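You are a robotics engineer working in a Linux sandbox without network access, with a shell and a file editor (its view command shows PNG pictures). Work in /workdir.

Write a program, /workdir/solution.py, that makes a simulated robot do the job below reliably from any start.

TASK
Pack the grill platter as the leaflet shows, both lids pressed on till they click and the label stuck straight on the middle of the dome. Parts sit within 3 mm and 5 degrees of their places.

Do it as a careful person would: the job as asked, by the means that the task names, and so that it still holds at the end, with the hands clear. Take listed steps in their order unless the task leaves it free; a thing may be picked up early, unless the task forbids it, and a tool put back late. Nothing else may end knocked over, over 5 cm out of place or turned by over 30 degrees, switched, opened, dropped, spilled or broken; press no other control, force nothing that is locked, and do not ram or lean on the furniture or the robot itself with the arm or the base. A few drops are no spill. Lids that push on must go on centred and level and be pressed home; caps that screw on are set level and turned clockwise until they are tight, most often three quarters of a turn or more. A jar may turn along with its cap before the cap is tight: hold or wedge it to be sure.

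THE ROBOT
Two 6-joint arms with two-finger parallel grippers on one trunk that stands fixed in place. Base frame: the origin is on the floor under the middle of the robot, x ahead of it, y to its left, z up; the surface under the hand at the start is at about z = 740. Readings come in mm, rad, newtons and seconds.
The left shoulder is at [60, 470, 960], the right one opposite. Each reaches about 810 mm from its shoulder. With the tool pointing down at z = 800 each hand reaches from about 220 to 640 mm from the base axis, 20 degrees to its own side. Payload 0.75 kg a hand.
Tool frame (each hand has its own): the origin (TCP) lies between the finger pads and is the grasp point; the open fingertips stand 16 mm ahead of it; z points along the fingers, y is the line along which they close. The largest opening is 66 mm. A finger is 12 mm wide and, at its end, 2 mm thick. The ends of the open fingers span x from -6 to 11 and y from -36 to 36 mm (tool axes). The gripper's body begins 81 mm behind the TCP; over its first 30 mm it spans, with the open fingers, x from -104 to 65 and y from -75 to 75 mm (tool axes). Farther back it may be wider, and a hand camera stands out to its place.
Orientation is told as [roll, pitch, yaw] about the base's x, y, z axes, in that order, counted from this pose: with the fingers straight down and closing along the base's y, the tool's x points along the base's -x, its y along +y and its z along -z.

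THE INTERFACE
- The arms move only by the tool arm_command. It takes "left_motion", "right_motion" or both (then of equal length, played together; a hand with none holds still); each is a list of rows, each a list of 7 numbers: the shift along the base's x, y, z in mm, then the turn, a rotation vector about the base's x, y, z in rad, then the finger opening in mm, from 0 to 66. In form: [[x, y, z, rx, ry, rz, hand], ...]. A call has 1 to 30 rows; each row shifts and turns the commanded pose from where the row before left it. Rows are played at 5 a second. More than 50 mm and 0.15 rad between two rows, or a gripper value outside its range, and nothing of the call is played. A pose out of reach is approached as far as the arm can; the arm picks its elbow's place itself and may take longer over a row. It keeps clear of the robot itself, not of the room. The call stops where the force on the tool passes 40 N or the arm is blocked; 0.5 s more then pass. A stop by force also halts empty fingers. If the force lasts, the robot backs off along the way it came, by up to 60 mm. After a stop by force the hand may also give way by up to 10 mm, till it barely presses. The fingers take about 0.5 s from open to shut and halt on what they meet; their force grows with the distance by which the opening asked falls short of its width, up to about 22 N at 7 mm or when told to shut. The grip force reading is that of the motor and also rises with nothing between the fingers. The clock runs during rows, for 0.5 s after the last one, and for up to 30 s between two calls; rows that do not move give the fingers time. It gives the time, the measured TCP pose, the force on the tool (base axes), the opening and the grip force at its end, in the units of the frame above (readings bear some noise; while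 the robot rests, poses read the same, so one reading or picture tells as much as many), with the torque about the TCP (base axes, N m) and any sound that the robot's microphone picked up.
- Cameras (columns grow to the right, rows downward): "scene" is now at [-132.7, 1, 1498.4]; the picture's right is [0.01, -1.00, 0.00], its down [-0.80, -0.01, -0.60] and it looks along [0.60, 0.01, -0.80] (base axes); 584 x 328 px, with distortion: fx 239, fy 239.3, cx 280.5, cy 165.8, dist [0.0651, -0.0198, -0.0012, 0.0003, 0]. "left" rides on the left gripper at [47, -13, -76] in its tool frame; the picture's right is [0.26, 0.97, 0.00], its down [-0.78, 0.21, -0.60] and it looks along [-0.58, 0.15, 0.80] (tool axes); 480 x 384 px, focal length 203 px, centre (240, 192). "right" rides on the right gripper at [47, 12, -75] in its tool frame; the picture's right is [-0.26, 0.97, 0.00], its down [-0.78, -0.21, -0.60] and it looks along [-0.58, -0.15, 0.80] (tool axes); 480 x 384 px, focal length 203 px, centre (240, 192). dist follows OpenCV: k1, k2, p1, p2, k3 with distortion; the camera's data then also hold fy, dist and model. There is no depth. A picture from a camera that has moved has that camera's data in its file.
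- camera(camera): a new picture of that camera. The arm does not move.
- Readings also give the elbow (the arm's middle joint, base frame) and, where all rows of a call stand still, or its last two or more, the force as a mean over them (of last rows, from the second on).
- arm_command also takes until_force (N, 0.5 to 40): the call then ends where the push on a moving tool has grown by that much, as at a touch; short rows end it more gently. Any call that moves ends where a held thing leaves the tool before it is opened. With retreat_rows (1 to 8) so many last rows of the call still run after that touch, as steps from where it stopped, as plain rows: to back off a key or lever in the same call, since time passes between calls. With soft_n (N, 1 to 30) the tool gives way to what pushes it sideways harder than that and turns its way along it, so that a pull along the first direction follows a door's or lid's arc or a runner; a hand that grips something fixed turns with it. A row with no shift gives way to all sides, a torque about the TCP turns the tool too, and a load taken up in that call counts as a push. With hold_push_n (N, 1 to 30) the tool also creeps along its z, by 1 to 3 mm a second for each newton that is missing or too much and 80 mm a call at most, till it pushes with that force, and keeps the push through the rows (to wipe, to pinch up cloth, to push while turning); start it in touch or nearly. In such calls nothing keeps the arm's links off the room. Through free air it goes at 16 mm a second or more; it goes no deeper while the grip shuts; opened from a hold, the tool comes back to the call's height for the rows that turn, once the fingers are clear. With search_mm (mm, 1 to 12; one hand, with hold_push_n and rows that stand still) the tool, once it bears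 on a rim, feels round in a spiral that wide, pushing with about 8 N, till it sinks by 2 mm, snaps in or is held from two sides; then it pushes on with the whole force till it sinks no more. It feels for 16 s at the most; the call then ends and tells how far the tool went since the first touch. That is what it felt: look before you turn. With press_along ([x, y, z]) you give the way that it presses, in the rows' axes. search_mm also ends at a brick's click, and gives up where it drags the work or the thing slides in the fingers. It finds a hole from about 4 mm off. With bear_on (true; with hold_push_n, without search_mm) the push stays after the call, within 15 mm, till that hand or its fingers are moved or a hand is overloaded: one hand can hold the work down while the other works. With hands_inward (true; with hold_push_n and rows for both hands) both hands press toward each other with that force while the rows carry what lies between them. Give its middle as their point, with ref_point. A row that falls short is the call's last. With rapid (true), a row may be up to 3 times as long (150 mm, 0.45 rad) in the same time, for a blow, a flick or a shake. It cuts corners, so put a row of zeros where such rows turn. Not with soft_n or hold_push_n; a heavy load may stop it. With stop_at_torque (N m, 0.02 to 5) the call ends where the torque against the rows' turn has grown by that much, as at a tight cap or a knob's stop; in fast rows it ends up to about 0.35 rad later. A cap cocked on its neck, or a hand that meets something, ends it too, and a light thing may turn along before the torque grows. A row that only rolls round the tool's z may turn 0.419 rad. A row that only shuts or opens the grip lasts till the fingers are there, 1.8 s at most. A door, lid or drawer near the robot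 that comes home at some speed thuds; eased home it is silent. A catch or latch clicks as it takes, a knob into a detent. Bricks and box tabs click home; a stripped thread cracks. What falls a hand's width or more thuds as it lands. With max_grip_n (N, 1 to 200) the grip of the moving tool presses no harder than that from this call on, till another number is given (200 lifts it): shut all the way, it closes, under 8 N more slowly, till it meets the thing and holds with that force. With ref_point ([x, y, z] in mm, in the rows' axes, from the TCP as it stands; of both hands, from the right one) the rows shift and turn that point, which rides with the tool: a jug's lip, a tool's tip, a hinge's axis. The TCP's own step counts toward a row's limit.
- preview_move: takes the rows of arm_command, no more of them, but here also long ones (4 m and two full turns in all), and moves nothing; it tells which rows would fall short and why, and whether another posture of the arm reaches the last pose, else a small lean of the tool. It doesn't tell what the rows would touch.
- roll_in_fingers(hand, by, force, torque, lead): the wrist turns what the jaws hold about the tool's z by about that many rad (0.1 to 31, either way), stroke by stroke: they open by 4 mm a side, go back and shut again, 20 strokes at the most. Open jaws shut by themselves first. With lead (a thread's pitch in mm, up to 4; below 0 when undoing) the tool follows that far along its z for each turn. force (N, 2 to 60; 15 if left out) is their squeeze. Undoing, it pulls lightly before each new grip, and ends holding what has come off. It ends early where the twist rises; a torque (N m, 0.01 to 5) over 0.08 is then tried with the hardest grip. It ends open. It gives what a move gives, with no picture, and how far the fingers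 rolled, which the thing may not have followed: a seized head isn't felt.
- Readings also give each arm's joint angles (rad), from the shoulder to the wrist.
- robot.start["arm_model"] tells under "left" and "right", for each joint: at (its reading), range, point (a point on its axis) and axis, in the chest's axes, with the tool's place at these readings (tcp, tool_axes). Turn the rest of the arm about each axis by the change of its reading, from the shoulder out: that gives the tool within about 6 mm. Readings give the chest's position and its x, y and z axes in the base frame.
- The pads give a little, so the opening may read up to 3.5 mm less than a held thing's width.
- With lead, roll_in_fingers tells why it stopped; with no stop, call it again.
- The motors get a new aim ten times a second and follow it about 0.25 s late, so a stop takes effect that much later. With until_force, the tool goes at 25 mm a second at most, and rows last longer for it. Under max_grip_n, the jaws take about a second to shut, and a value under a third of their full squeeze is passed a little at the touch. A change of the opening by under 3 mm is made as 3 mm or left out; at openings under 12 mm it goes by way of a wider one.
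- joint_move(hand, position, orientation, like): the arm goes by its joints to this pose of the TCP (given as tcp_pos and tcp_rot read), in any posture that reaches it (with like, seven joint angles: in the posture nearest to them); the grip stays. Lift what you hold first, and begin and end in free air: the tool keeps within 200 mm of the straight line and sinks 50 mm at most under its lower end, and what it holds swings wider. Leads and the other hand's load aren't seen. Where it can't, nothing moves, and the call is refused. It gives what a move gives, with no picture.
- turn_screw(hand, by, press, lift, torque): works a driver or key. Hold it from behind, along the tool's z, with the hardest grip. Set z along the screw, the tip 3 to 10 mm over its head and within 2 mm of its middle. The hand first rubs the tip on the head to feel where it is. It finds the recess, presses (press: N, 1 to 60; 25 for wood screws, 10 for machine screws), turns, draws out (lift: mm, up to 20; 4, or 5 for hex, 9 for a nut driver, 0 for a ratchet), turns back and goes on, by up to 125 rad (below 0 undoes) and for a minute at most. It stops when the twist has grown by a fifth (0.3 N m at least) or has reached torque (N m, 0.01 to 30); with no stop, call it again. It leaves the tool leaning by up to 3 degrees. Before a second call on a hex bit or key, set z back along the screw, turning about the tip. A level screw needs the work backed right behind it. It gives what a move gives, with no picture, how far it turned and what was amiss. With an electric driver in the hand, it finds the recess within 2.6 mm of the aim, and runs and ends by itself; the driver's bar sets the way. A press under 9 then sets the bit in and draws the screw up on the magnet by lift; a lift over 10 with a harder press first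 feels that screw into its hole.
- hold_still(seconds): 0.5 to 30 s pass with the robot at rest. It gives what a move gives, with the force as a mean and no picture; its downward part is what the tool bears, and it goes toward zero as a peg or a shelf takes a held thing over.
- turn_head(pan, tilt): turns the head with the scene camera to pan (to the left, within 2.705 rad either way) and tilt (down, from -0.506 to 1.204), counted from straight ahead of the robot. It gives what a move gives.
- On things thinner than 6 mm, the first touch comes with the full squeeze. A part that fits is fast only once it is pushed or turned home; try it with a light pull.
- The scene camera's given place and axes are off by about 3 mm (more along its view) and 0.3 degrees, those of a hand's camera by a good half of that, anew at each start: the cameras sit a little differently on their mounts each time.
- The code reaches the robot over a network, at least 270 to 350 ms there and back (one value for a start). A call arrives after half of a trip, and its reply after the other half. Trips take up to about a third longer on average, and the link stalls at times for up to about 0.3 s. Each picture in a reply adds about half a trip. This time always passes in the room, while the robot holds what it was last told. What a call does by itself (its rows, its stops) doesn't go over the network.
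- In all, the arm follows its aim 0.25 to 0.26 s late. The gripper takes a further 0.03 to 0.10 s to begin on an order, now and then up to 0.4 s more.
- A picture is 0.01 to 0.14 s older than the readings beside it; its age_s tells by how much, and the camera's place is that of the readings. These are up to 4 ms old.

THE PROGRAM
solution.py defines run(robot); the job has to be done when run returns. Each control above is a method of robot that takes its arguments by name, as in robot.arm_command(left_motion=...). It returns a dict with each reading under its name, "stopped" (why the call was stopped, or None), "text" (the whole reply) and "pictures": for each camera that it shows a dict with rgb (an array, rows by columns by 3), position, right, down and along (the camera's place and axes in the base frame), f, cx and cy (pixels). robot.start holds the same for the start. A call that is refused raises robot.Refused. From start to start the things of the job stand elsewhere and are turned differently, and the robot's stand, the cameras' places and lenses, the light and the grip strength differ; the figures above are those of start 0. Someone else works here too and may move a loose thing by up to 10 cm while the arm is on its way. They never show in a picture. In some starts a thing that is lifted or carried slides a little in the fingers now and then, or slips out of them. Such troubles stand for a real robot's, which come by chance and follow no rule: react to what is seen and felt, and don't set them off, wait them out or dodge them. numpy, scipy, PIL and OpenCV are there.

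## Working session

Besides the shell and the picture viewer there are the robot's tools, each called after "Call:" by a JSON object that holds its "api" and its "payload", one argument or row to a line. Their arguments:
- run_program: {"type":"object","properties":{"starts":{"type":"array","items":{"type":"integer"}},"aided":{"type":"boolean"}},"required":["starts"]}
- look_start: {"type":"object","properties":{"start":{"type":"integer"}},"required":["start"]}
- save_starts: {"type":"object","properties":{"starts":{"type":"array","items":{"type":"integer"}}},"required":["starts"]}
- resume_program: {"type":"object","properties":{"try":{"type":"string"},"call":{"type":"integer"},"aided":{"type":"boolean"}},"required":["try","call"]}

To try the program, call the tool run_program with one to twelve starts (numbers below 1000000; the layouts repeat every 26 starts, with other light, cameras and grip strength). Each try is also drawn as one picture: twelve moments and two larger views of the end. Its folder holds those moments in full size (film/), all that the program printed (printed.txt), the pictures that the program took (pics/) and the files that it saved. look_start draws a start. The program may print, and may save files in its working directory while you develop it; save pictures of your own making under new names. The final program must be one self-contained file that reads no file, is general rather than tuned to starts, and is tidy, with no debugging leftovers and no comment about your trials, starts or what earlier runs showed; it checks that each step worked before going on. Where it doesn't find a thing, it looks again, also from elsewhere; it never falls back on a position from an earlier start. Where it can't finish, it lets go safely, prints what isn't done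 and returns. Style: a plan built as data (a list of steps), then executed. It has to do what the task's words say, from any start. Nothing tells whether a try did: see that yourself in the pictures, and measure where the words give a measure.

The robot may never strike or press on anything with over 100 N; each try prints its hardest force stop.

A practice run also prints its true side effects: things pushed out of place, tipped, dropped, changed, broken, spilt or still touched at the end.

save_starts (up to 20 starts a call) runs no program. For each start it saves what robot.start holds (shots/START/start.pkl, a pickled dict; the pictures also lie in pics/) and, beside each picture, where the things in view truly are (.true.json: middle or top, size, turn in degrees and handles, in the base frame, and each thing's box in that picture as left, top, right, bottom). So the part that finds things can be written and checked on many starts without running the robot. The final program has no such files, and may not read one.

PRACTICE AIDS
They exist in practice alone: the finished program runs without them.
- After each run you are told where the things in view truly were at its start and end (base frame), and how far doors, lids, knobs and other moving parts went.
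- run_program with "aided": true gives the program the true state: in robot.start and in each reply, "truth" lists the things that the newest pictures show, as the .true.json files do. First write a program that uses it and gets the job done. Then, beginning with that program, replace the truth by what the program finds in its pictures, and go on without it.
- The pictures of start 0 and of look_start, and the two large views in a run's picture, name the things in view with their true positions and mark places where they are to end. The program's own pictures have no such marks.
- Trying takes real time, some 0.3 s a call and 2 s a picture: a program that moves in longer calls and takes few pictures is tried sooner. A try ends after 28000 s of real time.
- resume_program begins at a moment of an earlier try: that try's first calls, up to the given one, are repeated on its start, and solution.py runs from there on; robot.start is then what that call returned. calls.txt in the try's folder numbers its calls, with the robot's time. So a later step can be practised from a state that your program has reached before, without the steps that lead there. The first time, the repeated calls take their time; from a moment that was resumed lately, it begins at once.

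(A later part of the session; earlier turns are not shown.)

```bash
cd /workdir; cat src/h_moves.py
```

```text
# ---------------------------------------------------------------- picking and placing

PADS = np.array([3.0, 0.0, 12.0])


def grasp_on(thing, grasp):
    """The tool's frame for a grasp, which doesn't follow a slight tilt of the thing."""
    T = righted(thing.pose) @ grasp
    return shifted(T, apply(thing.pose @ grasp, PADS) - apply(T, PADS))


def expect(world, arm, thing, spans=WIDE):
    """Looks at a thing that should be in view."""
    if not world.look(arm, spans).agrees(thing, share=0.45):
        raise lose(thing, "isn't where it should be")


def ways_to_lie(world, thing):
    """Guesses at the frame of a thing that has only been seen from afar, and their spread."""
    T, middle = thing.pose, thing.place + UP * thing.body[:, 2].max() / 2
    turns = np.radians(range(0, 90, 18) if thing.kind == "cheese patty" else (0,))
    heights, leans, spread = (0,), [np.zeros(3)], RESTING * 7
    footprint = apply(T, thing.body * [1.3, 1.3, 0]) + 6 * UP
    if thing in world.contents() or room_around(footprint, world.blocks(thing)).min() < 5:
        heights, spread = (0, 9, 18), [7, 7, 5, 0.001 if thing.kind == "sausage" else 0.15, 0.15, 0.15]
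        if thing.kind not in ("sausage", "dome"):
            leans += [0.7 * rot_z(heading)[:, 0] for heading in np.radians(range(0, 360, 60))]
    return [shifted(hinged(middle, exp_rot(lean)) @ T, thing.sight * height) @ frame(R=rot_z(turn))
            for height in heights for lean in leans for turn in turns if height == 9 or not lean.any()], spread


def examine(world, thing):
    """Looks from two sides how a thing lies that has fallen or been moved: it may be turned, or lean on something."""
    arm, glances = world.nearest_arm(thing), []
    others = [other for other in world.things if other is not thing and other.kind in (*FOOD, "cup lid", "label")]
    world.rest(world.other(arm))
    arm.opening = 66
    for aside in (-0.5, 0.5):
        world.face(arm, thing.place, 260 if thing.kind == "dome" else 190, aside)
        glances.append(world.glance(arm, thing))
        patch = thing.kind != "dome" and Search(glances[-1][1]).stray(thing, others)
        if patch:
            world.settle(thing, *patch, arm.camera[:3, 3])
    ground, (guesses, spread), thing.sight = thing.place[2], ways_to_lie(world, thing), None
    if not world.choose(thing, glances[::-1], guesses, spread, WIDEST[1:]):
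        raise lose(thing, "can't be made out")
    if tilt_of(thing.pose) < 0.1 and thing.place[2] < ground + 3.5 and thing.kind != "dome":
        thing.put(frame([*thing.place[:2], ground], level(thing.pose)[:3, :3]), RESTING * 3)
        world.look(arm, NARROW)


def pick(world, arm, thing, grasp):
    """Takes a thing with the given grasp and lifts it clear."""
    grip = GRIPS[thing.kind]
    over = righted(thing.pose)[:3, 2] * min(40, thing.body[:, 2].max() + 8)
    world.rest(world.other(arm))
    arm.opening = grip.opening
    world.travel(arm, shifted(grasp_on(thing, grasp), over + 42 * UP))
    thing.unsettle(RESTING * 3)
    expect(world, arm, thing)
    arm.line_to(shifted(grasp_on(thing, grasp), over), pace=15)
    thing.unsettle(RESTING)
    expect(world, arm, thing)
    goal = grasp_on(thing, grasp)
    arm.settle_at(shifted(goal, over), PADS, within=2.0, height=8, tries=2)
    arm.ease_to(goal, PADS)
    if arm.settle_at(goal, PADS, within=1.5, height=1.2, tries=3) > 4 or arm.miss(goal, PADS)[2] < -3.5:
        raise lose(thing, "didn't come between the fingers")
    arm.grip(0, grip.force, rows=3)
    if abs(arm.gap - grip.width + 2) > 4.5:
        raise lose(thing, f"let the fingers shut to {arm.gap:.0f} mm")
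    take_up(arm, thing, grasp)
    world.rise(arm, 35)
    check_in_hand(world, arm)


def take_up(arm, thing, grasp):
    """Notes that the fingers have shut on a thing, which has brought it to their middle."""
    local = inv(arm.pose) @ thing.pose
    local[1, 3] -= apply(local @ grasp, PADS)[1]
    thing.origin, arm.held, arm.took_at = level(thing.pose), thing, arm.pose
    thing.put(local, [0.7, 0.4, 0.7, 0.01, 0.02, 0.01], arm)


def still_holds(arm):
    return arm.held.kind == "label" or arm.gap > GRIPS[arm.held.kind].width - 9


def check_in_hand(world, arm, spans=WIDE):
    """Looks how the thing sits in the fingers now, for it may have slid."""
    thing, belief = arm.held, world.belief
    view = world.view_from(arm)
    if not still_holds(arm):
        raise Trouble(f"the {thing.kind} has left the fingers")
    before, x, cov = thing.local, belief.x.copy(), belief.cov.copy()
    thing.unsettle([0.8, 0.3, 0.8, 0.01, 0.06, 0.01])
    belief.cov[thing.part, thing.part][:3, :3] += np.outer(arm.pose[2, :3], arm.pose[2, :3]) * 4 ** 2
    fit = world.fit_to(arm, view, spans)
    moved = np.linalg.norm(apply(thing.local, thing.body) - apply(before, thing.body), axis=1).mean()
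    if not fit.agrees(thing, least=8, share=0.4):
        belief.x, belief.cov = x, cov
        thing.unsettle([8, 0.5, 8, 0.02, 0.25, 0.02])
        fit = world.fit_to(arm, view, WIDEST)
    elif moved < 2.5:
        belief.x, belief.cov = x, cov
        thing.unsettle([0.25, 0.1, 0.25, 0.002, 0.006, 0.002])
        fit = world.fit_to(arm, view, spans)
    if not fit.agrees(thing, least=8, share=0.4):
        thing.put(before, [2, 0.5, 2, 0.01, 0.05, 0.01], arm)
        raise Trouble(f"the {thing.kind} doesn't sit right in the fingers")
    return fit


def carry(world, arm, goal):
    """Brings the held thing through the air; the wide dome goes level and keeps off the back of the table."""
    thing = arm.held
    if thing.kind != "dome":
        world.travel(arm, goal @ inv(thing.local), room=15, pace=30)
        return
    start = shifted(thing.pose, UP * max(0, TABLE + 62 - thing.place[2]))
    way = gap_between(start, shifted(goal, UP * max(0, TABLE + 62 - goal[2, 3])))
    frames = [nudged(start, way * t) for t in np.linspace(0, 1, 9)]
    far = np.array([apply(T, thing.body)[:, 0].max() for T in frames])
    excess = np.maximum(0, far - np.linspace(far[0], far[-1], len(far)))
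    arm.line_to(*[shifted(T, [-back, 0, 0]) @ inv(thing.local) for T, back in zip(frames, excess)], pace=25)


def let_go(world, arm, height):
    """Opens the fingers on a thing that stands at that height, and lifts them off it."""
    thing, arm.held = arm.held, None
    T = level(thing.pose)
    T[2, 3] = height
    thing.put(T, RESTING * [2.5, 2.5, 1, 1, 1, 3])
    arm.grip(arm.gap + GRIPS[thing.kind].release, rows=2)
    for _ in range(3):
        if arm.gap > arm.opening - 2.5:
            break
        # The fingertips are caught inside a rim: ease them in, lift them a little and open again.
        opening = arm.opening
        arm.grip(arm.gap - 3)
        world.rise(arm, 3)
        arm.grip(opening, rows=2)
    world.rise(arm, thing.body[:, 2].max() + 25)


def place(world, arm, goal):
    """Sets the held thing down at the frame that goal() gives, steering by the hand's camera.

    The other hand's camera watches the far end of the wide dome.
    """
    thing, tray = arm.held, world.the("tray")
    watchers = [world.other(arm)] if thing.kind == "dome" else []

    def tool_at(height):
        T = shifted(goal(), UP * height) @ inv(thing.local)
        if arm.chain.stretch(T) > 0.985:
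            raise Trouble(f"the {thing.kind} has turned too far in the fingers")
        return T

    rim = rim_around(world, thing, goal())
    clear = 3 + max(rim, 6)
    for watcher in watchers:
        far_rib = min((apply(goal(), top).mean(0) for top in RIB_TOPS), key=lambda p: norm(p - watcher.chain.shoulder))
        watcher.opening = 66
        world.face(watcher, far_rib, 240)
    carry(world, arm, tool_at(45) @ thing.local)
    world.unsettle_tray(2.0)
    if not check_in_hand(world, arm).agrees(tray, share=0.4) and norm(goal()[:2, 3] - tray.place[:2]) < 140:
        raise lose(tray, "isn't where it should be")
    arm.line_to(tool_at(clear + 3), pace=12)
    for _ in range(4):
        check_in_hand(world, arm, NARROW)
        for watcher in watchers:
            thing.unsettle([0.3, 0.1, 0.3, 0.01, 0.02, 0.01])
            world.look(watcher)
        foot = thing.local[:3, 3]
        off = norm(arm.miss(tool_at(clear), foot)[:2])
        arm.settle_at(tool_at(clear), foot, height=4)
        if off < 2.0:
            break
    low = max(0, rim + 1.2 - apply(inv(thing.local), finger_shell(arm.gap))[:, 2].min())
    arm.ease_to(tool_at(low), foot)
    arm.settle_at(tool_at(low), foot, within=1.2, height=1.5, tries=3)
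    if low > 2:
        check_in_hand(world, arm, NARROW)
        arm.settle_at(tool_at(low), thing.local[:3, 3], within=1.2, height=2, tries=3)
    if not still_holds(arm):
        raise Trouble(f"the {thing.kind} has left the fingers")
    let_go(world, arm, goal()[2, 3])
    world.unsettle_tray(0.4)
    if thing.kind not in FOOD:
        thing.unsettle([0, 0, 1.5, 0.02, 0.02, 0] if watchers else [0, 0, 0.7, 0.05, 0.05, 0])
    expect(world, arm, thing)
    for watcher in watchers:
        world.look(watcher, NARROW)


def put_back(world, arm):
    """Returns the held thing to where it was taken from."""
    thing = arm.held
    lowest = apply(arm.took_at @ thing.local, thing.body)[:, 2].min()
    down = shifted(arm.took_at, UP * (thing.origin[2, 3] + 1 - lowest))
    carry(world, arm, shifted(down, 40 * UP) @ thing.local)
    arm.line_to(down, pace=12)
    arm.settle_at(down, PADS, within=3)
    let_go(world, arm, thing.origin[2, 3])


def drag(world, arm, thing, T, shift):
    """Draws a thing over the table with the shut fingertips, which touch its top at the given frame."""
    lever, end = T[:3, 3] - thing.place, thing.place + shift
    force = 2.5 if thing.kind in FOOD else 5.0

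    def tool_at(height):
        return frame(thing.place + lever + UP * height, T[:3, :3])

    world.rest(world.other(arm))
    arm.opening = 0
    world.travel(arm, tool_at(50))
    thing.unsettle(RESTING * 3)
    expect(world, arm, thing)
    for _ in range(5):
        if (end - thing.place) @ shift < min(15, 0.4 * norm(shift)) * norm(shift):
            break
        stroke = (end - thing.place) * min(1, 32 / norm(end - thing.place))
        arm.line_to(tool_at(10), pace=12)
        arm.settle_at(tool_at(3), TIP, within=3, height=3)
        arm.press(tool_at(0), TIP, force / 2)
        arm.line_to(shifted(tool_at(0), stroke), pace=6, push=force)
        world.rise(arm, 30)
        guesses = [shifted(thing.pose, stroke * share) for share in (0.1, 0.4, 0.7, 1.0)]
        if not world.choose(thing, [world.glance(arm, thing)], guesses, RESTING * 6):
            raise lose(thing, "didn't follow the fingertips")


def nudge(world, sausage, goal):
    """Pushes a sausage along its slot with the shut fingertips, step by step, if there is room for them."""
    along = goal()[:3, 0] * np.sign((goal()[:3, 3] - sausage.place) @ goal()[:3, 0])
    spot = sausage.place - along * 66 + UP * (SLOT_RIM + 2)
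    cost, arm, T = touching(world, [spot], spins=range(-90, 91, 30))
    if cost >= NO_WAY:
        return
    lever = T[:3, 3] - sausage.place

    def beside(height):
        return frame(sausage.place + lever + UP * height, T[:3, :3])

    world.rest(world.other(arm))
    arm.opening = 0
    world.travel(arm, beside(55))
    expect(world, arm, sausage)
    arm.line_to(beside(15), pace=12)
    world.look(arm, NARROW)
    T = beside(0)
    arm.settle_at(beside(15), TIP, within=1.5, height=3)
    for _ in range(9):
        arm.settle_at(T, TIP, within=0.8, height=1.0, tries=2)
        sausage.unsettle(RESTING * [1.5, 0.5, 1, 1, 1, 1])
        world.look(arm, NARROW)
        short = (goal()[:3, 3] - sausage.place) @ along
        if short < 1.2:
            break
        T = shifted(T, along * (short - arm.miss(T, TIP) @ along))
    arm.line_to(shifted(T, 6 * UP - 3 * along), shifted(T, 50 * UP - 3 * along), pace=12)


def sits(thing, T, tolerance):
    """Whether a thing lies level at a frame; only on a patty with cheese is the turn free to be wrong."""
    turn = wrap(yaw_of(thing.pose) - yaw_of(T), math.pi / 2) if thing.kind == "cheese patty" else 0
    return norm(thing.place[:2] - T[:2, 3]) < tolerance and tilt_of(thing.pose) < 0.09 and abs(turn) < 0.06


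def bring(world, thing, goal, tolerance, anew=False):
    """Gets a thing to the frame that goal() gives, by way of the other hand if need be."""
    if thing.holder:
        put_back(world, thing.holder)
    if thing.sight is not None:
        examine(world, thing)
    for k in range(6):
        if (k or not anew) and sits(thing, goal(), tolerance):
            return
        if thing.kind == "sausage" and sits(thing, goal(), 4.5):
            nudge(world, thing, goal)
            if sits(thing, goal(), 2.7):
                return
        cost, leg, stop = next_leg(world, thing, goal())
        lies_flat = thing not in world.contents() and tilt_of(thing.pose) < 0.15
        if lies_flat and cost > {"cup lid": 7, "sausage": NO_WAY / 2}.get(thing.kind, math.inf):
            dearness, arm, T, shift = best_drag(world, thing, goal())
            if dearness < min(cost, NO_WAY / 2):
                drag(world, arm, thing, T, shift)
                continue
        if cost >= NO_WAY:
            raise Trouble(f"no hand can bring the {thing.kind} to its place")
        end = goal if stop is None else (lambda: stop)
        pick(world, leg.arm, thing, leg.grasp)
        place(world, leg.arm, lambda: end() @ frame(R=rot_z(leg.turn)))
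    raise Trouble(f"the {thing.kind} won't sit in its place")


# ---------------------------------------------------------------- pressing

def come_over(world, thing):
    """Brings the shut fingertips over the middle of a lid; gives the arm and its frame, in the lid's, at the touch."""
    cost, arm, T = touching(world, [apply(thing.pose, UP * thing.body[:, 2].max())], thing)
    if cost >= NO_WAY:
        raise Trouble(f"no hand can press on the {thing.kind}")
    touch = inv(thing.pose) @ T
    world.rest(world.other(arm))
    arm.opening = 0
    world.travel(arm, shifted(T, 45 * UP))
    world.unsettle_tray(1.0)
    expect(world, arm, thing)
    arm.line_to(shifted(thing.pose @ touch, 10 * UP), pace=12)
    world.look(arm, NARROW)
    return arm, touch


def press_home(world, lid):
    """Presses on the middle of a lid, harder and harder; tells whether it clicked."""
    clicks = world.link.clicks
    arm, touch = come_over(world, lid)
    arm.settle_at(shifted(lid.pose @ touch, 3 * UP), TIP, within=1.5, height=2.5)
    for force in (2, 5, 8, 11, 14, 17, 20, 23):
        if arm.press(lid.pose @ touch, TIP, force) or world.link.clicks > clicks or arm.reading("contact_force")[2] > 36:
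            break
    world.rise(arm, 50)
    world.unsettle_tray(1.0)
    return world.link.clicks > clicks
```

```bash
cd /workdir; cat src/a_geom.py src/b_arm.py
```

```text
import copy
import itertools
import math

import cv2
import numpy as np
from scipy.spatial.transform import Rotation

TABLE = 740.0
UP = np.array([0.0, 0.0, 1.0])
POINTING_DOWN = np.diag([-1.0, 1.0, -1.0])


class Trouble(Exception):
    """A step did not work out."""


# ---------------------------------------------------------------- geometry

def rot_x(a):
    c, s = math.cos(a), math.sin(a)
    return np.array([[1, 0, 0], [0, c, -s], [0, s, c]])


def rot_y(a):
    c, s = math.cos(a), math.sin(a)
    return np.array([[c, 0, s], [0, 1, 0], [-s, 0, c]])


def rot_z(a):
    c, s = math.cos(a), math.sin(a)
    return np.array([[c, -s, 0], [s, c, 0], [0, 0, 1]])


def exp_rot(w):
    return Rotation.from_rotvec(w).as_matrix()


def log_rot(R):
    return Rotation.from_matrix(R).as_rotvec()


def frame(p=(0, 0, 0), R=None):
    T = np.eye(4)
    T[:3, 3] = p
    if R is not None:
        T[:3, :3] = R
    return T


def inv(T):
    return frame(-T[:3, :3].T @ T[:3, 3], T[:3, :3].T)


def apply(T, P):
    return np.asarray(P, float) @ T[:3, :3].T + T[:3, 3]


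def shifted(T, d):
    return frame(T[:3, 3] + d, T[:3, :3])


def nudged(T, d):
    """T shifted by d[:3] and turned about its own origin by d[3:]."""
    return frame(T[:3, 3] + d[:3], exp_rot(d[3:]) @ T[:3, :3])


def gap_between(A, B):
    """The shift and turn that take A to B."""
    return np.r_[B[:3, 3] - A[:3, 3], log_rot(B[:3, :3] @ A[:3, :3].T)]


def yaw_of(T):
    return math.atan2(T[1, 0], T[0, 0])


def tilt_of(T):
    return math.acos(min(1.0, abs(T[2, 2])))


def level(T):
    return frame(T[:3, 3], rot_z(yaw_of(T)))


def righted(T, by=0.1):
    """T with its tilt lessened by up to that angle."""
    axis = np.cross(T[:3, 2], UP)
    return nudged(T, np.r_[0, 0, 0, axis / (norm(axis) + 1e-9) * min(tilt_of(T), by)])


def bearing(start, end):
    return math.atan2(end[1] - start[1], end[0] - start[0])


def hinged(point, R):
    """A turn about a point."""
    return frame(point, R) @ frame(-np.asarray(point, float))


def wrap(a, period=2 * math.pi):
    return (a + period / 2) % period - period / 2


def norm(v):
    return float(np.linalg.norm(v))


def leaning(heading, tilt):
    """Tool axes: fingers down, leaning forward by tilt toward heading, the camera trailing."""
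    return rot_z(heading) @ rot_y(-tilt) @ POINTING_DOWN


def outline(a, b, r, z, step=4.0):
    """Points and outward normals round a rectangle of half sides a, b and corner radius r."""
    points, normals = [], []
    corners = np.array([(1, 1), (-1, 1), (-1, -1), (1, -1), (1, 1)]) * [a - r, b - r]
    for k in range(4):
        n = int(r * math.pi / 2 / step) + 1
        for t in (np.arange(n) + 0.5) / n:
            d = np.array([math.cos((k + t) * math.pi / 2), math.sin((k + t) * math.pi / 2)])
            points.append(corners[k] + r * d)
            normals.append(d)
        d = np.array([math.cos((k + 1) * math.pi / 2), math.sin((k + 1) * math.pi / 2)])
        n = int(norm(corners[k + 1] - corners[k]) / step)
        for t in (np.arange(n) + 0.5) / max(n, 1):
            points.append(corners[k] + (corners[k + 1] - corners[k]) * t + r * d)
            normals.append(d)
    return np.c_[points, np.full(len(points), z)], np.c_[normals, np.zeros(len(points))]


def beyond_outline(x, y, a, b, r):
    """How far points lie outside that rectangle."""
    u, v = np.abs(x) - a + r, np.abs(y) - b + r
    return np.hypot(np.maximum(u, 0), np.maximum(v, 0)) + np.minimum(np.maximum(u, v), 0) - r


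def lathe(*profile):
    """Vertices of a round body given as (radius, height) pairs."""
    return np.vstack([outline(r, r, r, z, r / 8)[0] for r, z in profile])


def box(x0, x1, y0, y1, z0, z1):
    return np.array([(x, y, z) for x in (x0, x1) for y in (y0, y1) for z in (z0, z1)], float)


# ---------------------------------------------------------------- kinematics

class Chain:
    """One arm's links, measured from the robot's arm model."""

    def __init__(self, model, chest):
        point, at = np.array(model["point"]), model["at"]
        self.side = 1 if point[1][1] > 0 else -1
        self.shoulder = point[1] + np.round(chest)
        upper = point[3] - point[1]
        self.upper = norm(upper)
        outward = rot_z(-self.side * at[0])[:, 0]
        self.crank = math.atan2(upper @ outward, upper[2]) - at[1]
        self.fore = norm(point[5] - point[3])
        self.hand = norm(np.array(model["tcp"]) - point[5])
        self.limits = np.delete(np.array(model["range"]), 2, 0)

    def links(self, q):
        """The tool's frame, and a point on each joint's axis with its direction."""
        s = self.side
        waist = rot_z(-s * q[0])
        elbow = self.shoulder + waist @ rot_y(q[1] + self.crank)[:, 2] * self.upper
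        fore = waist @ rot_y(q[1] + q[2] - math.pi / 2)
        wrist = elbow + fore[:, 0] * self.fore
        rolled = fore @ rot_x(-s * q[3])
        hand = rolled @ rot_y(q[4])
        tool = frame(wrist + hand[:, 0] * self.hand, hand @ rot_x(-s * q[5]) @ rot_y(math.pi / 2))
        points = np.array([self.shoulder, self.shoulder, elbow, wrist, wrist, wrist])
        axes = np.array([-s * UP, waist[:, 1], waist[:, 1], -s * fore[:, 0], rolled[:, 1], -s * hand[:, 0]])
        return tool, points, axes

    def tool(self, q):
        return self.links(q)[0]

    def jacobian(self, q, at):
        _, points, axes = self.links(q)
        return np.c_[np.cross(axes, at - points), axes].T

    def stretch(self, T):
        """How far the wrist is from the shoulder, as a share of the arm's length."""
        return norm(T[:3, 3] - T[:3, 2] * self.hand - self.shoulder) / (self.upper + self.fore)

    def postures(self, T):
        """The joint angles for a tool frame, with the wrist bent to either side; none if it is too far."""
        s, a, b = self.side, self.upper, self.fore
        w = T[:3, 3] - T[:3, 2] * self.hand - self.shoulder
        d = norm(w)
        if not 30 < d < a + b - 0.01:
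            return []
        heading, rise = math.atan2(w[1], w[0]), math.asin(w[2] / d)
        q1 = math.pi / 2 - rise - math.acos((a * a + d * d - b * b) / (2 * a * d)) - self.crank
        dip = math.acos((b * b + d * d - a * a) / (2 * b * d)) - rise
        M = (rot_z(heading) @ rot_y(dip)).T @ T[:3, :3] @ rot_y(-math.pi / 2)
        return [np.array([-s * heading, q1, dip + math.pi / 2 - q1,
                          -s * math.atan2(k * M[1, 0], -k * M[2, 0]),
                          k * math.acos(np.clip(M[0, 0], -1, 1)),
                          -s * math.atan2(k * M[0, 1], k * M[0, 2])]) for k in (1, -1)]

    def solve(self, T, near=None):
        """The posture next to a given one, or else the one that rolls the forearm least; None if there is none."""
        if near is None:
            return min(self.postures(T), key=lambda q: abs(q[3]), default=None)
        return min((near + wrap(q - near) for q in self.postures(T)), key=lambda q: np.abs(q - near).sum(), default=None)

    def leeway(self, q):
        """How far each joint is from the nearer end of its range."""
        return np.minimum(q - self.limits[:, 0], self.limits[:, 1] - q)


# ---------------------------------------------------------------- the arms

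class Link:
    """The robot's controls, with its newest readings and a count of the clicks it has heard."""

    def __init__(self, robot):
        self.robot = robot
        self.readings = robot.start
        self.clicks = 0

    def call(self, control, **arguments):
        reply = getattr(self.robot, control)(**arguments)
        if "t" in reply:
            self.readings = reply
        heard = [line for line in reply["text"].lower().splitlines() if line.startswith("heard")]
        self.clicks += sum("click" in line or "snap" in line for line in heard)
        return reply

    def picture(self, camera):
        return self.call("camera", camera=camera)["pictures"][camera]


class Arm:
    """Drives one arm in joint space, allowing for the sag and the friction of its soft joints."""

    def __init__(self, link, name, belief):
        start = link.robot.start
        self.link, self.name, self.belief = link, name, belief
        self.chain = Chain(start["arm_model"][name], start["chest position"])
        self.opening = 66.0
        self.held = self.took_at = None
        self.learnt = np.zeros((6, 2))
        self.doubt = np.tile(np.eye(2) * 0.003 ** 2, (6, 1, 1))
        self.read()
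        self.forget_aim()
        along_lens = np.array([[start["pictures"][name][k][i] for k in ("right", "down", "along")] for i in range(3)])
        u, _, vt = np.linalg.svd(along_lens)
        self.lens = inv(self.chain.tool(self.q)) @ frame(start["pictures"][name]["position"], u @ vt)
        self.offset = belief.add(np.radians([1.0, 1.0, 1.0, 2.5, 2.5, 4.0]))
        self.wobble = belief.add(WOBBLE)
        self.mount = belief.add([2.0, 2.0, 2.5, 0.004, 0.004, 0.004])
        self.seen_at = self.q

    def reading(self, what):
        return np.array(self.link.readings[f"{self.name}_{what}"], float)

    def read(self):
        rough = np.delete(self.reading("joint angles"), 2)
        axes = Rotation.from_euler("xyz", self.reading("tcp_rot")).as_matrix() @ POINTING_DOWN
        fine = self.chain.solve(frame(self.reading("tcp_pos"), axes), rough)
        self.q = fine if fine is not None and np.abs(fine - rough).max() < 0.03 else rough
        self.gap = float(self.reading("finger_gap"))

    def give(self, q):
        """How far each joint's aim has to lead it: a part for its weight and a part for its friction."""
        tool, points, axes = self.chain.links(q)
        lever = np.cross(tool[:3, 3] - 110 * tool[:3, 2] - points, axes)[:, 2] / 1000
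        sag = -lever * [0, 0.048, 0.028, 0, 0, 0]
        play = np.array([0.0035, 0.0055, 0.006, 0.003, 0.004, 0.003]) + np.abs(lever) * [0, 0.022, 0, 0, 0, 0]
        return sag + self.learnt[:, 0], np.maximum(play + self.learnt[:, 1], 0.001)

    def learn(self, short, way, travel):
        """Mends the two parts of the give by how far the joints fell short, coming from the given sides."""
        self.doubt[:, 0, 0] += 0.0006 ** 2 + (0.005 * min(travel, 1)) ** 2
        self.doubt[:, 1, 1] += 0.0002 ** 2 + (0.001 * min(travel, 1)) ** 2
        for j in np.nonzero(way)[0]:
            h = np.array([1, way[j]])
            spread = h @ self.doubt[j] @ h + (0.003 if j else 0.0015) ** 2
            gain = self.doubt[j] @ h / spread
            self.learnt[j] += gain * np.clip(short[j], -3 * math.sqrt(spread), 3 * math.sqrt(spread))
            self.doubt[j] -= np.outer(gain, gain) * spread

    def forget_aim(self):
        """After a stop the robot's command is not known: take it to be where the arm is."""
        self.learnt[:, 0] = 0
        self.doubt[:, 0, :] = self.doubt[:, :, 0] = 0
        self.doubt[:, 0, 0] = 0.015 ** 2
        self.aim = self.q + self.give(self.q)[0]

    def error(self, q):
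        """What the joints truly stand at beyond their readings q."""
        x = self.belief.x
        return x[self.offset] + x[self.wobble] * fading(q - self.seen_at)

    @property
    def pose(self):
        return self.chain.tool(self.q + self.error(self.q))

    @property
    def camera(self):
        return self.pose @ nudged(self.lens, self.belief.x[self.mount])

    def joints_for(self, T, near=None):
        q = self.chain.solve(T, near)
        if q is None:
            raise Trouble(f"the {self.name} hand can't reach {np.round(T[:3, 3])}")
        return q - self.error(q - self.belief.x[self.offset])

    def rows_between(self, a, b, pace):
        count = 1
        while True:
            poses = [self.chain.tool(a + (b - a) * k / count) for k in range(count + 1)]
            rows = [gap_between(p, n) for p, n in zip(poses, poses[1:])]
            over = max(max(norm(r[:3]) / pace, norm(r[3:]) / min(0.13, pace / 250)) for r in rows)
            if over <= 1:
                return rows
            count = max(count + 1, int(count * over))

    def send(self, rows, **options):
        rows = [[float(v) for v in row] + [float(self.opening)] for row in rows]
        for k in range(0, len(rows), 30):
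            reply = self.link.call("arm_command", **{f"{self.name}_motion": rows[k:k + 30]}, **options)
            self.read()
            if reply["stopped"] or "out of reach" in reply["text"]:
                self.forget_aim()
                return reply["stopped"] or "out of reach"
        return None

    def aim_at(self, aim, pace=45):
        rows, self.aim = self.rows_between(self.aim, aim, pace), aim
        return rows

    def load(self, q, point, force):
        """The joints' torques with which a point of the tool bears straight down."""
        return self.chain.jacobian(q, apply(self.chain.tool(q), point))[:3].T @ UP * -force / 1000

    def drive(self, path, pace=40, push=0.0):
        """Takes the joint readings through the given angles, and ends with no joint urged on."""
        start = at = self.q
        rows, way = [], np.zeros(6)
        for q in np.clip(path, *(self.chain.limits + [0.02, -0.02]).T):
            sag, play = self.give(q)
            moves = np.abs(q - at) > 0.001
            slack = (np.where(moves, np.sign(q - at), way) - way) * play
            if np.abs(slack).max() > 0.01 and np.abs(q - at).max() > 0.015:
                rows += self.aim_at(self.aim + 0.8 * slack)
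            way, at = np.where(moves, np.sign(q - at), way), np.where(moves, q, at)
            rows += self.aim_at(at + sag + way * play + self.load(q, TIP, push) / JOINT_STIFFNESS, pace)
        rows += [np.zeros(6)] * 4 + self.aim_at(at + sag)
        stop = self.send(rows)
        if stop:
            raise Trouble(f"the {self.name} arm was stopped: {stop}")
        if not push:
            self.learn(at - self.q, way, norm(at - start))

    def swing_to(self, q):
        """Lets the robot move the joints itself, as rows can't lead the wrist through its straight posture."""
        aim = q + self.give(q)[0]
        T = self.chain.tool(aim)
        angles = Rotation.from_matrix(T[:3, :3] @ POINTING_DOWN).as_euler("xyz")
        reply = self.link.call("joint_move", hand=self.name, position=T[:3, 3].tolist(), orientation=angles.tolist(),
                               like=np.insert(aim, 2, 0).tolist())
        self.read()
        self.aim = aim
        if reply["stopped"] or np.abs(self.q - q).max() > 0.2:
            self.forget_aim()
            raise Trouble(f"the {self.name} arm didn't get its wrist round")

    def follow(self, path, pace):
        """Drives along a path in free air, which may bend the wrist over to its other side."""
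        while path:
            straight = np.abs(np.array(path)[:, 4]) < 0.2
            if path[-1][4] * self.q[4] > 0 or not straight.any():
                return self.drive(path, pace)
            first, last = np.nonzero(straight)[0][[0, -1]]
            if first:
                self.drive(path[:first], pace)
            self.swing_to(path[min(last + 1, len(path) - 1)])
            path = path[last + 2:]

    def line_to(self, *targets, pace=30, push=0.0):
        """Moves the tool along straight lines through the given frames."""
        path, T, q = [], self.pose, self.q
        for target in targets:
            d = gap_between(T, target)
            count = int(max(norm(d[:3]) / pace, norm(d[3:]) * 250 / pace)) + 1
            for k in range(1, count + 1):
                q = self.joints_for(nudged(T, d * k / count), q)
                path.append(q)
            T = target
        self.drive(path, pace * 1.5 if pace < 30 else 45, push)

    def ease_to(self, T, point=(0, 0, 0), stiffness=40.0):
        """A short, exact move of a point of the tool.

        A heavy joint lands less surely than the wrist does, so the wrist takes over its part
        where that costs only a slight lean.
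        """
        at = apply(self.pose, point)
        weights = np.r_[1, 1, 1, np.full(3, stiffness)]
        wanted = weights * np.r_[apply(T, point) - at, gap_between(self.pose, T)[3:]]
        J = weights[:, None] * self.chain.jacobian(self.q + self.error(self.q), at)
        scatter = 0.002 * np.linalg.norm(J[:3, :3], axis=0)
        choices = []
        for heavy in itertools.product((0, 1), repeat=3):
            used = J * np.r_[heavy, 1, 1, 1]
            step = np.linalg.solve(used.T @ used + 30 * np.eye(6), used.T @ wanted)
            choices.append((norm(J @ step - wanted) ** 2 + norm(heavy * scatter) ** 2, heavy, step))
        self.drive([self.q + min(choices)[2]])

    def miss(self, T, point=(0, 0, 0)):
        return apply(T, point) - apply(self.pose, point)

    def settle_at(self, T, point=(0, 0, 0), within=1.0, height=1.5, tries=4, stiffness=40.0):
        """Eases a point of the tool to its place; gives the distance that is left sideways."""
        for _ in range(tries):
            d = self.miss(T, point)
            if norm(d[:2]) < within and abs(d[2]) < height:
                break
            self.ease_to(shifted(T, -UP * d[2] * (abs(d[2]) < height)), point, stiffness)
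        return norm(self.miss(T, point)[:2])

    def press(self, T, point, force):
        """Bears straight down with a point of the tool, giving each joint just its share of the load."""
        q = self.joints_for(T, self.q)
        torque = self.load(q, point, force)
        sag, play = self.give(q)
        lead = torque / JOINT_STIFFNESS + play * np.tanh(torque / 1.5)
        return self.send(self.aim_at(q + sag + lead, 5) + [np.zeros(6)] * 3)

    def grip(self, opening, force=None, rows=1):
        self.opening = float(np.clip(opening, 0, 66))
        self.send([np.zeros(6)] * rows, **({} if force is None else {"max_grip_n": force}))


JOINT_STIFFNESS = np.array([170, 170, 270, 140, 140, 140])
WOBBLE = np.radians([0.15, 0.2, 0.25, 0.35, 0.35, 0.4])


def fading(joint_travel):
    """How much of the joints' passing error is left after they have travelled so far."""
    return math.exp(-norm(joint_travel) / 0.8)


class Belief:
    """A Gaussian over the arms' errors and the places of the things."""

    def __init__(self):
        self.x = np.zeros(0)
        self.cov = np.zeros((0, 0))

    def add(self, spread):
        part = slice(len(self.x), len(self.x) + len(spread))
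        self.x = np.r_[self.x, np.zeros(len(spread))]
        self.cov = np.pad(self.cov, (0, len(spread)))
        self.reset(part, spread)
        return part

    def reset(self, part, spread):
        self.x[part] = 0
        self.cov[part, :] = self.cov[:, part] = 0
        self.cov[part, part] = np.diag(np.square(spread))

    def loosen(self, part, spread, keep=1.0):
        self.x[part] *= keep
        self.cov[part, :] *= keep
        self.cov[:, part] *= keep
        self.cov[part, part] += np.diag(np.square(spread))

    def share(self, indices, spread):
        """Allows for one error that all of the given numbers have in common."""
        self.cov[np.ix_(indices, indices)] += spread ** 2

    def spread(self, part):
        return np.sqrt(np.diag(self.cov)[part])
```

```bash
cd /workdir; cat src/f_world.py src/j_plan.py
```

```text
# ---------------------------------------------------------------- the world

HEAD_TURNS = ((0.15, 0.85), (0.45, 0.8), (-0.2, 0.8))
NARROW, WIDE, WIDEST = (7, 4, 2.5, 2), (12, 7, 4, 2.5, 2), (30, 20, 12, 7, 4, 2.5, 2)


def lose(thing, how):
    (thing.fixed_to or thing).lost = True
    return Trouble(f"the {thing.kind} {how}")


def aimed(eye, target):
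    """The tool's frame with which a hand's camera, from the eye, has the target below the fingertips."""
    dip = math.atan2(eye[2] - target[2], norm(eye[:2] - target[:2]))
    R = leaning(bearing(eye, target), math.pi / 2 - dip - 0.35)
    return frame(eye - R @ [47, 0, -76], R)


class World:
    """The robot and what it knows of the things around it."""

    def __init__(self, robot):
        self.link, self.belief = Link(robot), Belief()
        self.left, self.right = (Arm(self.link, name, self.belief) for name in ("left", "right"))
        self.arms = (self.left, self.right)
        self.things = []
        for arm in self.arms:
            fit = Fit(arm, View(robot.start["pictures"][arm.name], arm.camera), [])
            fit.refine([None], (14, 9, 5, 3, 2))
            fit.keep()

    def all(self, kind):
        return [thing for thing in self.things if thing.kind == kind]

    def the(self, kind):
        if not self.all(kind):
            raise Trouble(f"no {kind} is in sight")
        return self.all(kind)[0]

    def nearest_arm(self, thing):
        return min(self.arms, key=lambda arm: norm(thing.place - arm.chain.shoulder))

    def other(self, arm):
        return self.right if arm is self.left else self.left

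    def contents(self):
        """Whatever lies in or on the tray."""
        return [thing for tray in self.all("tray") for thing in self.things
                if thing is not tray and thing.holder is None and not thing.lost
                and (np.abs(apply(inv(tray.pose), thing.place)[:2]) < [150, 110]).all()]

    def unsettle_tray(self, spread):
        """Allows that the tray has been nudged, with all that is in it."""
        parts = {thing.part.start for thing in self.contents() + [self.the("tray")]}
        for axis in (0, 1):
            self.belief.share([part + axis for part in parts], spread)
        for thing in self.contents() + [self.the("tray")]:
            thing.unsettle(RESTING * spread * 0.3)

    def blocks(self, *without):
        return np.array([block for thing in self.things if thing.holder is None and thing not in without
                         for block in thing.blocks()]).reshape(-1, 8)

    # ---- looking

    def view_from(self, arm):
        picture = self.link.picture(arm.name)
        for each in self.arms:
            each.read()
            keep = fading(each.q - each.seen_at)
            self.belief.loosen(each.wobble, WOBBLE * math.sqrt(1 - keep ** 2) + 1e-5, keep)
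            each.seen_at = each.q
        view = View(picture, arm.camera)
        for piece in finger_pieces(arm.gap):
            view.cover(view.hidden, apply(arm.pose, piece))
        view.hidden = grown(view.hidden, 3)
        view.hidden |= arm_mask(view, self.other(arm))
        return view

    def look(self, arm, spans=WIDE):
        """Takes a picture with a hand's camera and brings the belief into line with it."""
        return self.fit_to(arm, self.view_from(arm), spans)

    def subjects(self):
        """The things to be looked for in a picture; under the dome they show otherwise than in the open."""
        for tray, dome in zip(self.all("tray"), self.all("dome")):
            covered = norm(dome.place[:2] - tray.place[:2]) < 60
            tray.colour, dome.colour = ("shade", "light") if covered else ("dark", "clear")
            for thing in self.contents() + [tray]:
                thing.veiled = covered and thing.kind not in ("dome", "label")
        return [thing for thing in self.things if "board" not in thing.kind and not thing.lost]

    def fit_to(self, arm, view, spans):
        subjects = self.subjects()
        fit = Fit(arm, view, subjects)
        fit.refine(subjects, spans)
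        amiss = [thing for thing in subjects if fit.denies(thing)]
        if amiss:
            fit.undo()
            fit.refine([thing for thing in subjects if thing not in amiss], spans)
        fit.keep()
        return fit

    def take_bearings(self, arm):
        """A hand's first look at the tray. Its camera may point degrees off, so the fit is begun from several sides."""
        fit = Fit(arm, self.view_from(arm), self.subjects())
        for wrist_error in itertools.product((0, -0.08, 0.08), repeat=2):
            self.belief.x[arm.offset][3:5] += wrist_error
            fit.refine(fit.things, WIDEST)
            if fit.agrees(self.the("tray"), share=0.65):
                return fit.keep()
            fit.undo()
        raise lose(self.the("tray"), "isn't where it should be")

    def glance(self, arm, thing):
        """A picture in which to look for a thing: the arm as it stands, and its view, fitted to everything else."""
        thing.lost = True
        view = self.look(arm).view
        thing.lost = False
        return copy.copy(arm), view

    def choose(self, thing, glances, guesses, spread, spans=WIDE):
        """Fits a thing to the glances from several guesses and keeps the best; tells whether they bear it out."""
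        belief, tried = self.belief, []
        x, cov = belief.x, belief.cov
        for T in guesses:
            belief.x, belief.cov = x.copy(), cov.copy()
            thing.put(T, spread)
            support = np.zeros(2)
            for arm, view in glances:
                fit = Fit(arm, view, self.subjects())
                fit.refine([thing], spans)
                fit.keep()
            for arm, view in glances:
                fit = Fit(arm, view, self.subjects())
                fit.refine([thing], spans[-1:])
                fit.undo()
                support += fit.support[thing]
            tried.append((support[0] / (support[1] + 20), T, belief.x, belief.cov))
        share, thing.base, belief.x, belief.cov = max(tried, key=lambda guess: guess[0] - 0.05 * tilt_of(guess[1]))
        return share > 0.38

    def look_at(self, arm, target, distance=240, spans=WIDE):
        self.face(arm, target, distance)
        return self.look(arm, spans)

    def face(self, arm, target, distance, aside=0.0):
        """Brings a hand's camera to that distance from a point, on its own arm's side or that angle round from it."""
        back = rot_z(bearing(target, arm.chain.shoulder) + aside)[:, 0]
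        for slope in np.radians([65, 55, 45, 35, 25]):
            T = aimed(target + distance * (back * math.cos(slope) + UP * math.sin(slope)), target)
            if strain(arm, T, -math.pi) < 3:
                break
        self.travel(arm, T)

    # ---- finding

    def wanting(self):
        return [kind for kind, count in COUNTS.items() if sum(not thing.lost for thing in self.all(kind)) < count]

    def look_round(self, pan, tilt):
        self.link.call("turn_head", pan=pan, tilt=tilt)
        view = View(self.link.picture("scene"))
        for arm in self.arms:
            view.hidden |= arm_mask(view, arm)
        self.take_stock(Search(view), everything=True)

    def survey(self):
        """Finds whatever is not known or has been moved: with the head's camera, then with the hands'."""
        if any(arm.held for arm in self.arms):
            self.look_round(*HEAD_TURNS[0])
            if not self.wanting():
                return
        for arm in self.arms:
            self.rest(arm)
        for turn in HEAD_TURNS:
            self.look_round(*turn)
            if not self.wanting():
                return
        for arm in self.arms:
            for y in (0, 220, 440):
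                if self.wanting() and not arm.held:
                    self.look_at(arm, np.array([480, y * arm.chain.side, TABLE]), 330)
                    self.take_stock(Search(self.view_from(arm)))
            self.rest(arm)
        if set(self.wanting()) - {"patty board", "sausage board"}:
            raise Trouble("not found: " + ", ".join(self.wanting()))

    def take_stock(self, search, everything=False):
        """Pairs what a search finds with the things known, and takes up what is new, was lost or lies elsewhere."""
        errors, news, contents = [], [], self.contents()
        for kind, count in COUNTS.items():
            known = self.all(kind)
            if known and ("board" in kind or all(thing.holder for thing in known)):
                continue
            found, astray = [place[1:] for place in search.places(kind)], []
            for thing in known:
                if thing.holder is None:
                    nearest = min(found, key=lambda place: norm(thing.place[:2] - place[:2]), default=None)
                    if not thing.lost and nearest and norm(thing.place[:2] - nearest[:2]) < 24:
                        found.remove(nearest)
                        errors.append(thing.place[:2] - nearest[:2])
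                    elif thing.lost or (everything and thing not in contents and search.shows(thing.place)):
                        astray.append(thing)
            for thing in sorted(astray, key=lambda thing: not thing.lost)[:len(found)]:
                nearest = min(found, key=lambda place: norm(thing.place[:2] - place[:2]))
                found.remove(nearest)
                news.append((thing, nearest))
            news += [(Thing(kind, self.belief), place) for place in found[:count - len(known)]]
        shift = np.median(errors, 0) if len(errors) > 2 else np.zeros(2)
        for thing, (x, y, yaw) in news:
            self.settle(thing, np.array([x, y]) + shift, yaw, search.view.pose[:3, 3])
        if len(errors) <= 2:
            for axis in (0, 1):
                self.belief.share([thing.part.start + axis for thing, _ in news], 7.0)

    def settle(self, thing, middle, yaw, eye):
        """Takes a thing to rest at a place, on whatever lies there; one that has moved is due for a closer look."""
        new, height = thing.base is None, TABLE
        for support in self.things:
            if support.kind in ("tray", "patty board", "sausage board") and thing.kind in FOOD + ("cup lid",):
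                _, _, a, b, r, top, _ = BLOCKS[support.kind][0]
                if beyond_outline(*apply(inv(support.pose), [*middle, 0])[:2], a, b, r) < 0:
                    height = TABLE + top
        if thing.kind == "dome" and any(norm(tray.place[:2] - middle) < 60 for tray in self.all("tray")):
            height += DOME_SEAT[2, 3]
        if thing.kind == "tray":
            yaw = wrap(yaw + math.pi / 2, math.pi) - math.pi / 2
        elif thing.kind.endswith("patty"):
            yaw = yaw_of((self.all("patty board") + [self.left])[0].pose if new else thing.pose)
        T = frame([*middle, height], rot_z(yaw))
        if thing.kind == "tray" and not new:
            for inside, moved in [(inside, T @ inv(thing.pose) @ inside.pose) for inside in self.contents()]:
                inside.put(moved, RESTING * [5, 5, 1, 1, 1, 2])
        thing.put(T, RESTING * [4, 4, 1, 1, 1, 4])
        if not new and thing.kind in GRIPS:
            thing.sight = (eye - T[:3, 3]) / (eye[2] - height)
        if new:
            self.things.append(thing)
        if thing.kind == "feeder":
            if new:
                self.things.append(Thing("label", self.belief))
            if self.the("label").origin is None:
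                self.the("label").put(T @ LABEL_ON_FEEDER, [6, 6, 0.5, 0.01, 0.01, 0.06])

    # ---- getting about

    def shell(self, arm, gap):
        """Points on the hand and on what it holds, in the tool's frame."""
        parts = [HAND_SHELL, finger_shell(gap)]
        if arm.held:
            parts.append(apply(arm.held.local, arm.held.body[::max(1, len(arm.held.body) // 60)]))
        return np.vstack(parts)

    def travel(self, arm, T, room=25.0, pace=40, posture=None):
        """Takes the tool to a frame in free air, by the joints, rising over whatever is in the way."""
        goal = arm.joints_for(T, posture)
        if arm.chain.leeway(goal).min() < 0.02:
            raise Trouble(f"the {arm.name} arm's joints don't allow {np.round(T[:3, 3])}")
        count = int(np.abs(goal - arm.q).max() / 0.06) + 2
        path = [arm.q + (goal - arm.q) * k / count for k in range(count + 1)]
        shell, blocks = self.shell(arm, max(arm.gap, arm.opening)), self.blocks()
        poses = [arm.chain.tool(q + arm.error(q)) for q in path]
        ends = [min(room, room_around(apply(poses[k], shell), blocks).min()) for k in (0, -1)]
        lifts = np.zeros(count + 1)
        for k in range(1, count):
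            needed = min(room, ends[0] + 12 * k, ends[1] + 12 * (count - k))
            while room_around(apply(poses[k], shell) + UP * lifts[k], blocks).min() < needed - 1:
                lifts[k] += 5
        apart = np.abs(np.subtract.outer(np.arange(count + 1), np.arange(count + 1)))
        lifts = np.maximum(0, (lifts - 6 * np.maximum(apart - 1, 0)).max(1) * lifts.any())
        lifts[-1] = 0
        for k in np.nonzero(lifts)[0]:
            rise = np.linalg.lstsq(arm.chain.jacobian(path[k], poses[k][:3, 3])[:, 1:3][:3], UP, rcond=None)[0]
            raised = arm.chain.solve(shifted(arm.chain.tool(path[k]), UP * lifts[k]), path[k])
            near = raised is not None and np.abs(raised - path[k]).max() < 0.6
            path[k] = raised if near else path[k] + np.r_[0, np.clip(rise * lifts[k], -0.3, 0.3), 0, 0, 0]
        arm.follow(path[1:], pace)

    def rest(self, arm):
        """Takes an arm out of the way of the other one and of the head's camera."""
        side = arm.chain.side
        T = frame((270, 470 * side, 1060), leaning(-0.2 * side, 0.3))
        if norm(arm.miss(T)) > 60:
            self.travel(arm, T, 40)

    def rise(self, arm, by, pace=15):
        """Lifts the fingertips straight up; at the end of the arm's reach the hand leans to get there."""
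        T = shifted(arm.pose, UP * by)
        if arm.chain.stretch(T) < 0.985:
            return arm.line_to(T, pace=pace)
        lean = exp_rot(-0.03 * rot_z(bearing(arm.chain.shoulder, T[:3, 3]))[:, 1])
        for _ in range(20):
            if arm.chain.stretch(T) > 0.97:
                T = hinged(apply(T, TIP), lean) @ T
        arm.drive([arm.joints_for(T, arm.q)], pace)


# ---------------------------------------------------------------- the steps

def find_parts(world):
    """Finds everything with the head's camera, then sets each hand's camera right by looking at it."""
    world.survey()
    tray = world.the("tray")
    for arm, kind in ((world.left, "sausage"), (world.right, "cheese patty")):
        between = (np.mean([thing.place for thing in world.all(kind)], 0) + tray.place) / 2
        world.face(arm, between, 300)
        world.take_bearings(arm)
        if not world.look_at(arm, between, 200).agrees(tray):
            raise lose(tray, "isn't where it should be")
        world.rest(arm)


def pack(world, kind, pocket, tolerance=2.5):
    """Puts one thing of a kind into a pocket of the tray."""
    tray, contents = world.the("tray"), world.contents()

    def urgency(thing):
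        if thing.holder or thing.sight is not None:
            return -1
        if thing not in contents:
            return norm(thing.place - world.left.chain.shoulder) + 300
        away = {each: norm(apply(inv(tray.pose), thing.place)[:2] - each) for each in LEAFLET[kind]}
        packed = min(away.values()) < min(6, away[pocket])
        return math.inf if packed else away[pocket]

    bring(world, min(world.all(kind), key=urgency), lambda: tray.pose @ frame((*pocket, TRAY_FLOOR)), tolerance)


def check_packing(world):
    """Looks over the packed tray from both sides, and sets right whatever has been knocked out of its place."""
    tray, meats = world.the("tray"), [thing for kind in MEATS for thing in world.all(kind)]
    for arm in world.arms:
        world.rest(world.other(arm))
        arm.opening = 66
        world.face(arm, tray.place + [0, 50 * arm.chain.side, 0], 240)
        world.unsettle_tray(1.0)
        fit = world.look(arm)
        for thing in meats:
            thing.lost |= fit.denies(thing) and fit.support[thing][1] > 30
    if world.wanting():
        world.survey()
    for kind in MEATS:
        for pocket in LEAFLET[kind]:
            pack(world, kind, pocket, 1.7 if kind == "sausage" else 2.9)


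def close(world, kind, under, seat, tolerance):
    """Puts a lid on and presses it home."""
    lid, base = world.the(kind), world.the(under)
    for anew in (False, True):
        bring(world, lid, lambda: base.pose @ seat, tolerance, anew)
        if press_home(world, lid):
            return lid.fix_to(base, seat)
    raise Trouble(f"the {kind} didn't click")


PLAN = [
    ("find the parts", find_parts),
    *[("pack a plain patty", pack, "plain patty", pocket) for pocket in PLAIN_POCKETS],
    *[("pack a cheese patty", pack, "cheese patty", pocket) for pocket in CHEESE_POCKETS],
    *[("pack a sausage", pack, "sausage", pocket) for pocket in LONG_POCKETS],
    ("put the butter cup in the middle", pack, "butter cup", (0, 0)),
    ("close the butter cup", close, "cup lid", "butter cup", LID_SEAT, 3.5),
    ("check the packing", check_packing),
    ("close the dome", close, "dome", "tray", DOME_SEAT, 2.4),
    ("stick the label on", stick_label),
    ("smooth the label", smooth_label),
    ("check the label", check_label),
]


def free_hands(world):
    """Notes what has left the fingers, opens the empty ones and lifts the hands off the work."""
    for arm in world.arms:
        arm.grip(arm.opening)
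        if arm.held and not still_holds(arm):
            thing, arm.held = arm.held, None
            world.settle(thing, thing.place[:2], yaw_of(thing.pose), thing.place + 200 * UP)
        if not arm.held and arm.opening < arm.gap - 5:
            arm.grip(arm.gap + 10, rows=2)
        room = room_around(apply(arm.pose, world.shell(arm, arm.gap)), world.blocks()).min()
        if room < 40:
            world.rise(arm, 55 - max(room, 0))


def attempt(world, name, action, *arguments, tries=6):
    """Carries out a step; after a mishap, takes stock and tries again."""
    for k in range(tries):
        try:
            if k:
                free_hands(world)
                world.survey()
            action(world, *arguments)
            return True
        except (Trouble, world.link.robot.Refused) as trouble:
            print(f"Trying to {name}: {trouble}")
    return False


def withdraw(world):
    """Sets down whatever is still held and takes the hands away."""
    if any(arm.held for arm in world.arms) or world.wanting():
        free_hands(world)
    for arm in world.arms:
        if arm.held:
            (leave_label if arm.held.kind == "label" else put_back)(world, arm)
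        world.rest(arm)


def run(robot):
    world = World(robot)
    left_to_do = list(PLAN)
    while left_to_do and attempt(world, *left_to_do[0]):
        left_to_do.pop(0)
    try:
        withdraw(world)
    except (Trouble, robot.Refused) as trouble:
        print(f"The hands couldn't be taken away: {trouble}")
    print("Not done: " + "; ".join(step[0] for step in left_to_do) if left_to_do else "The platter is packed.")
```

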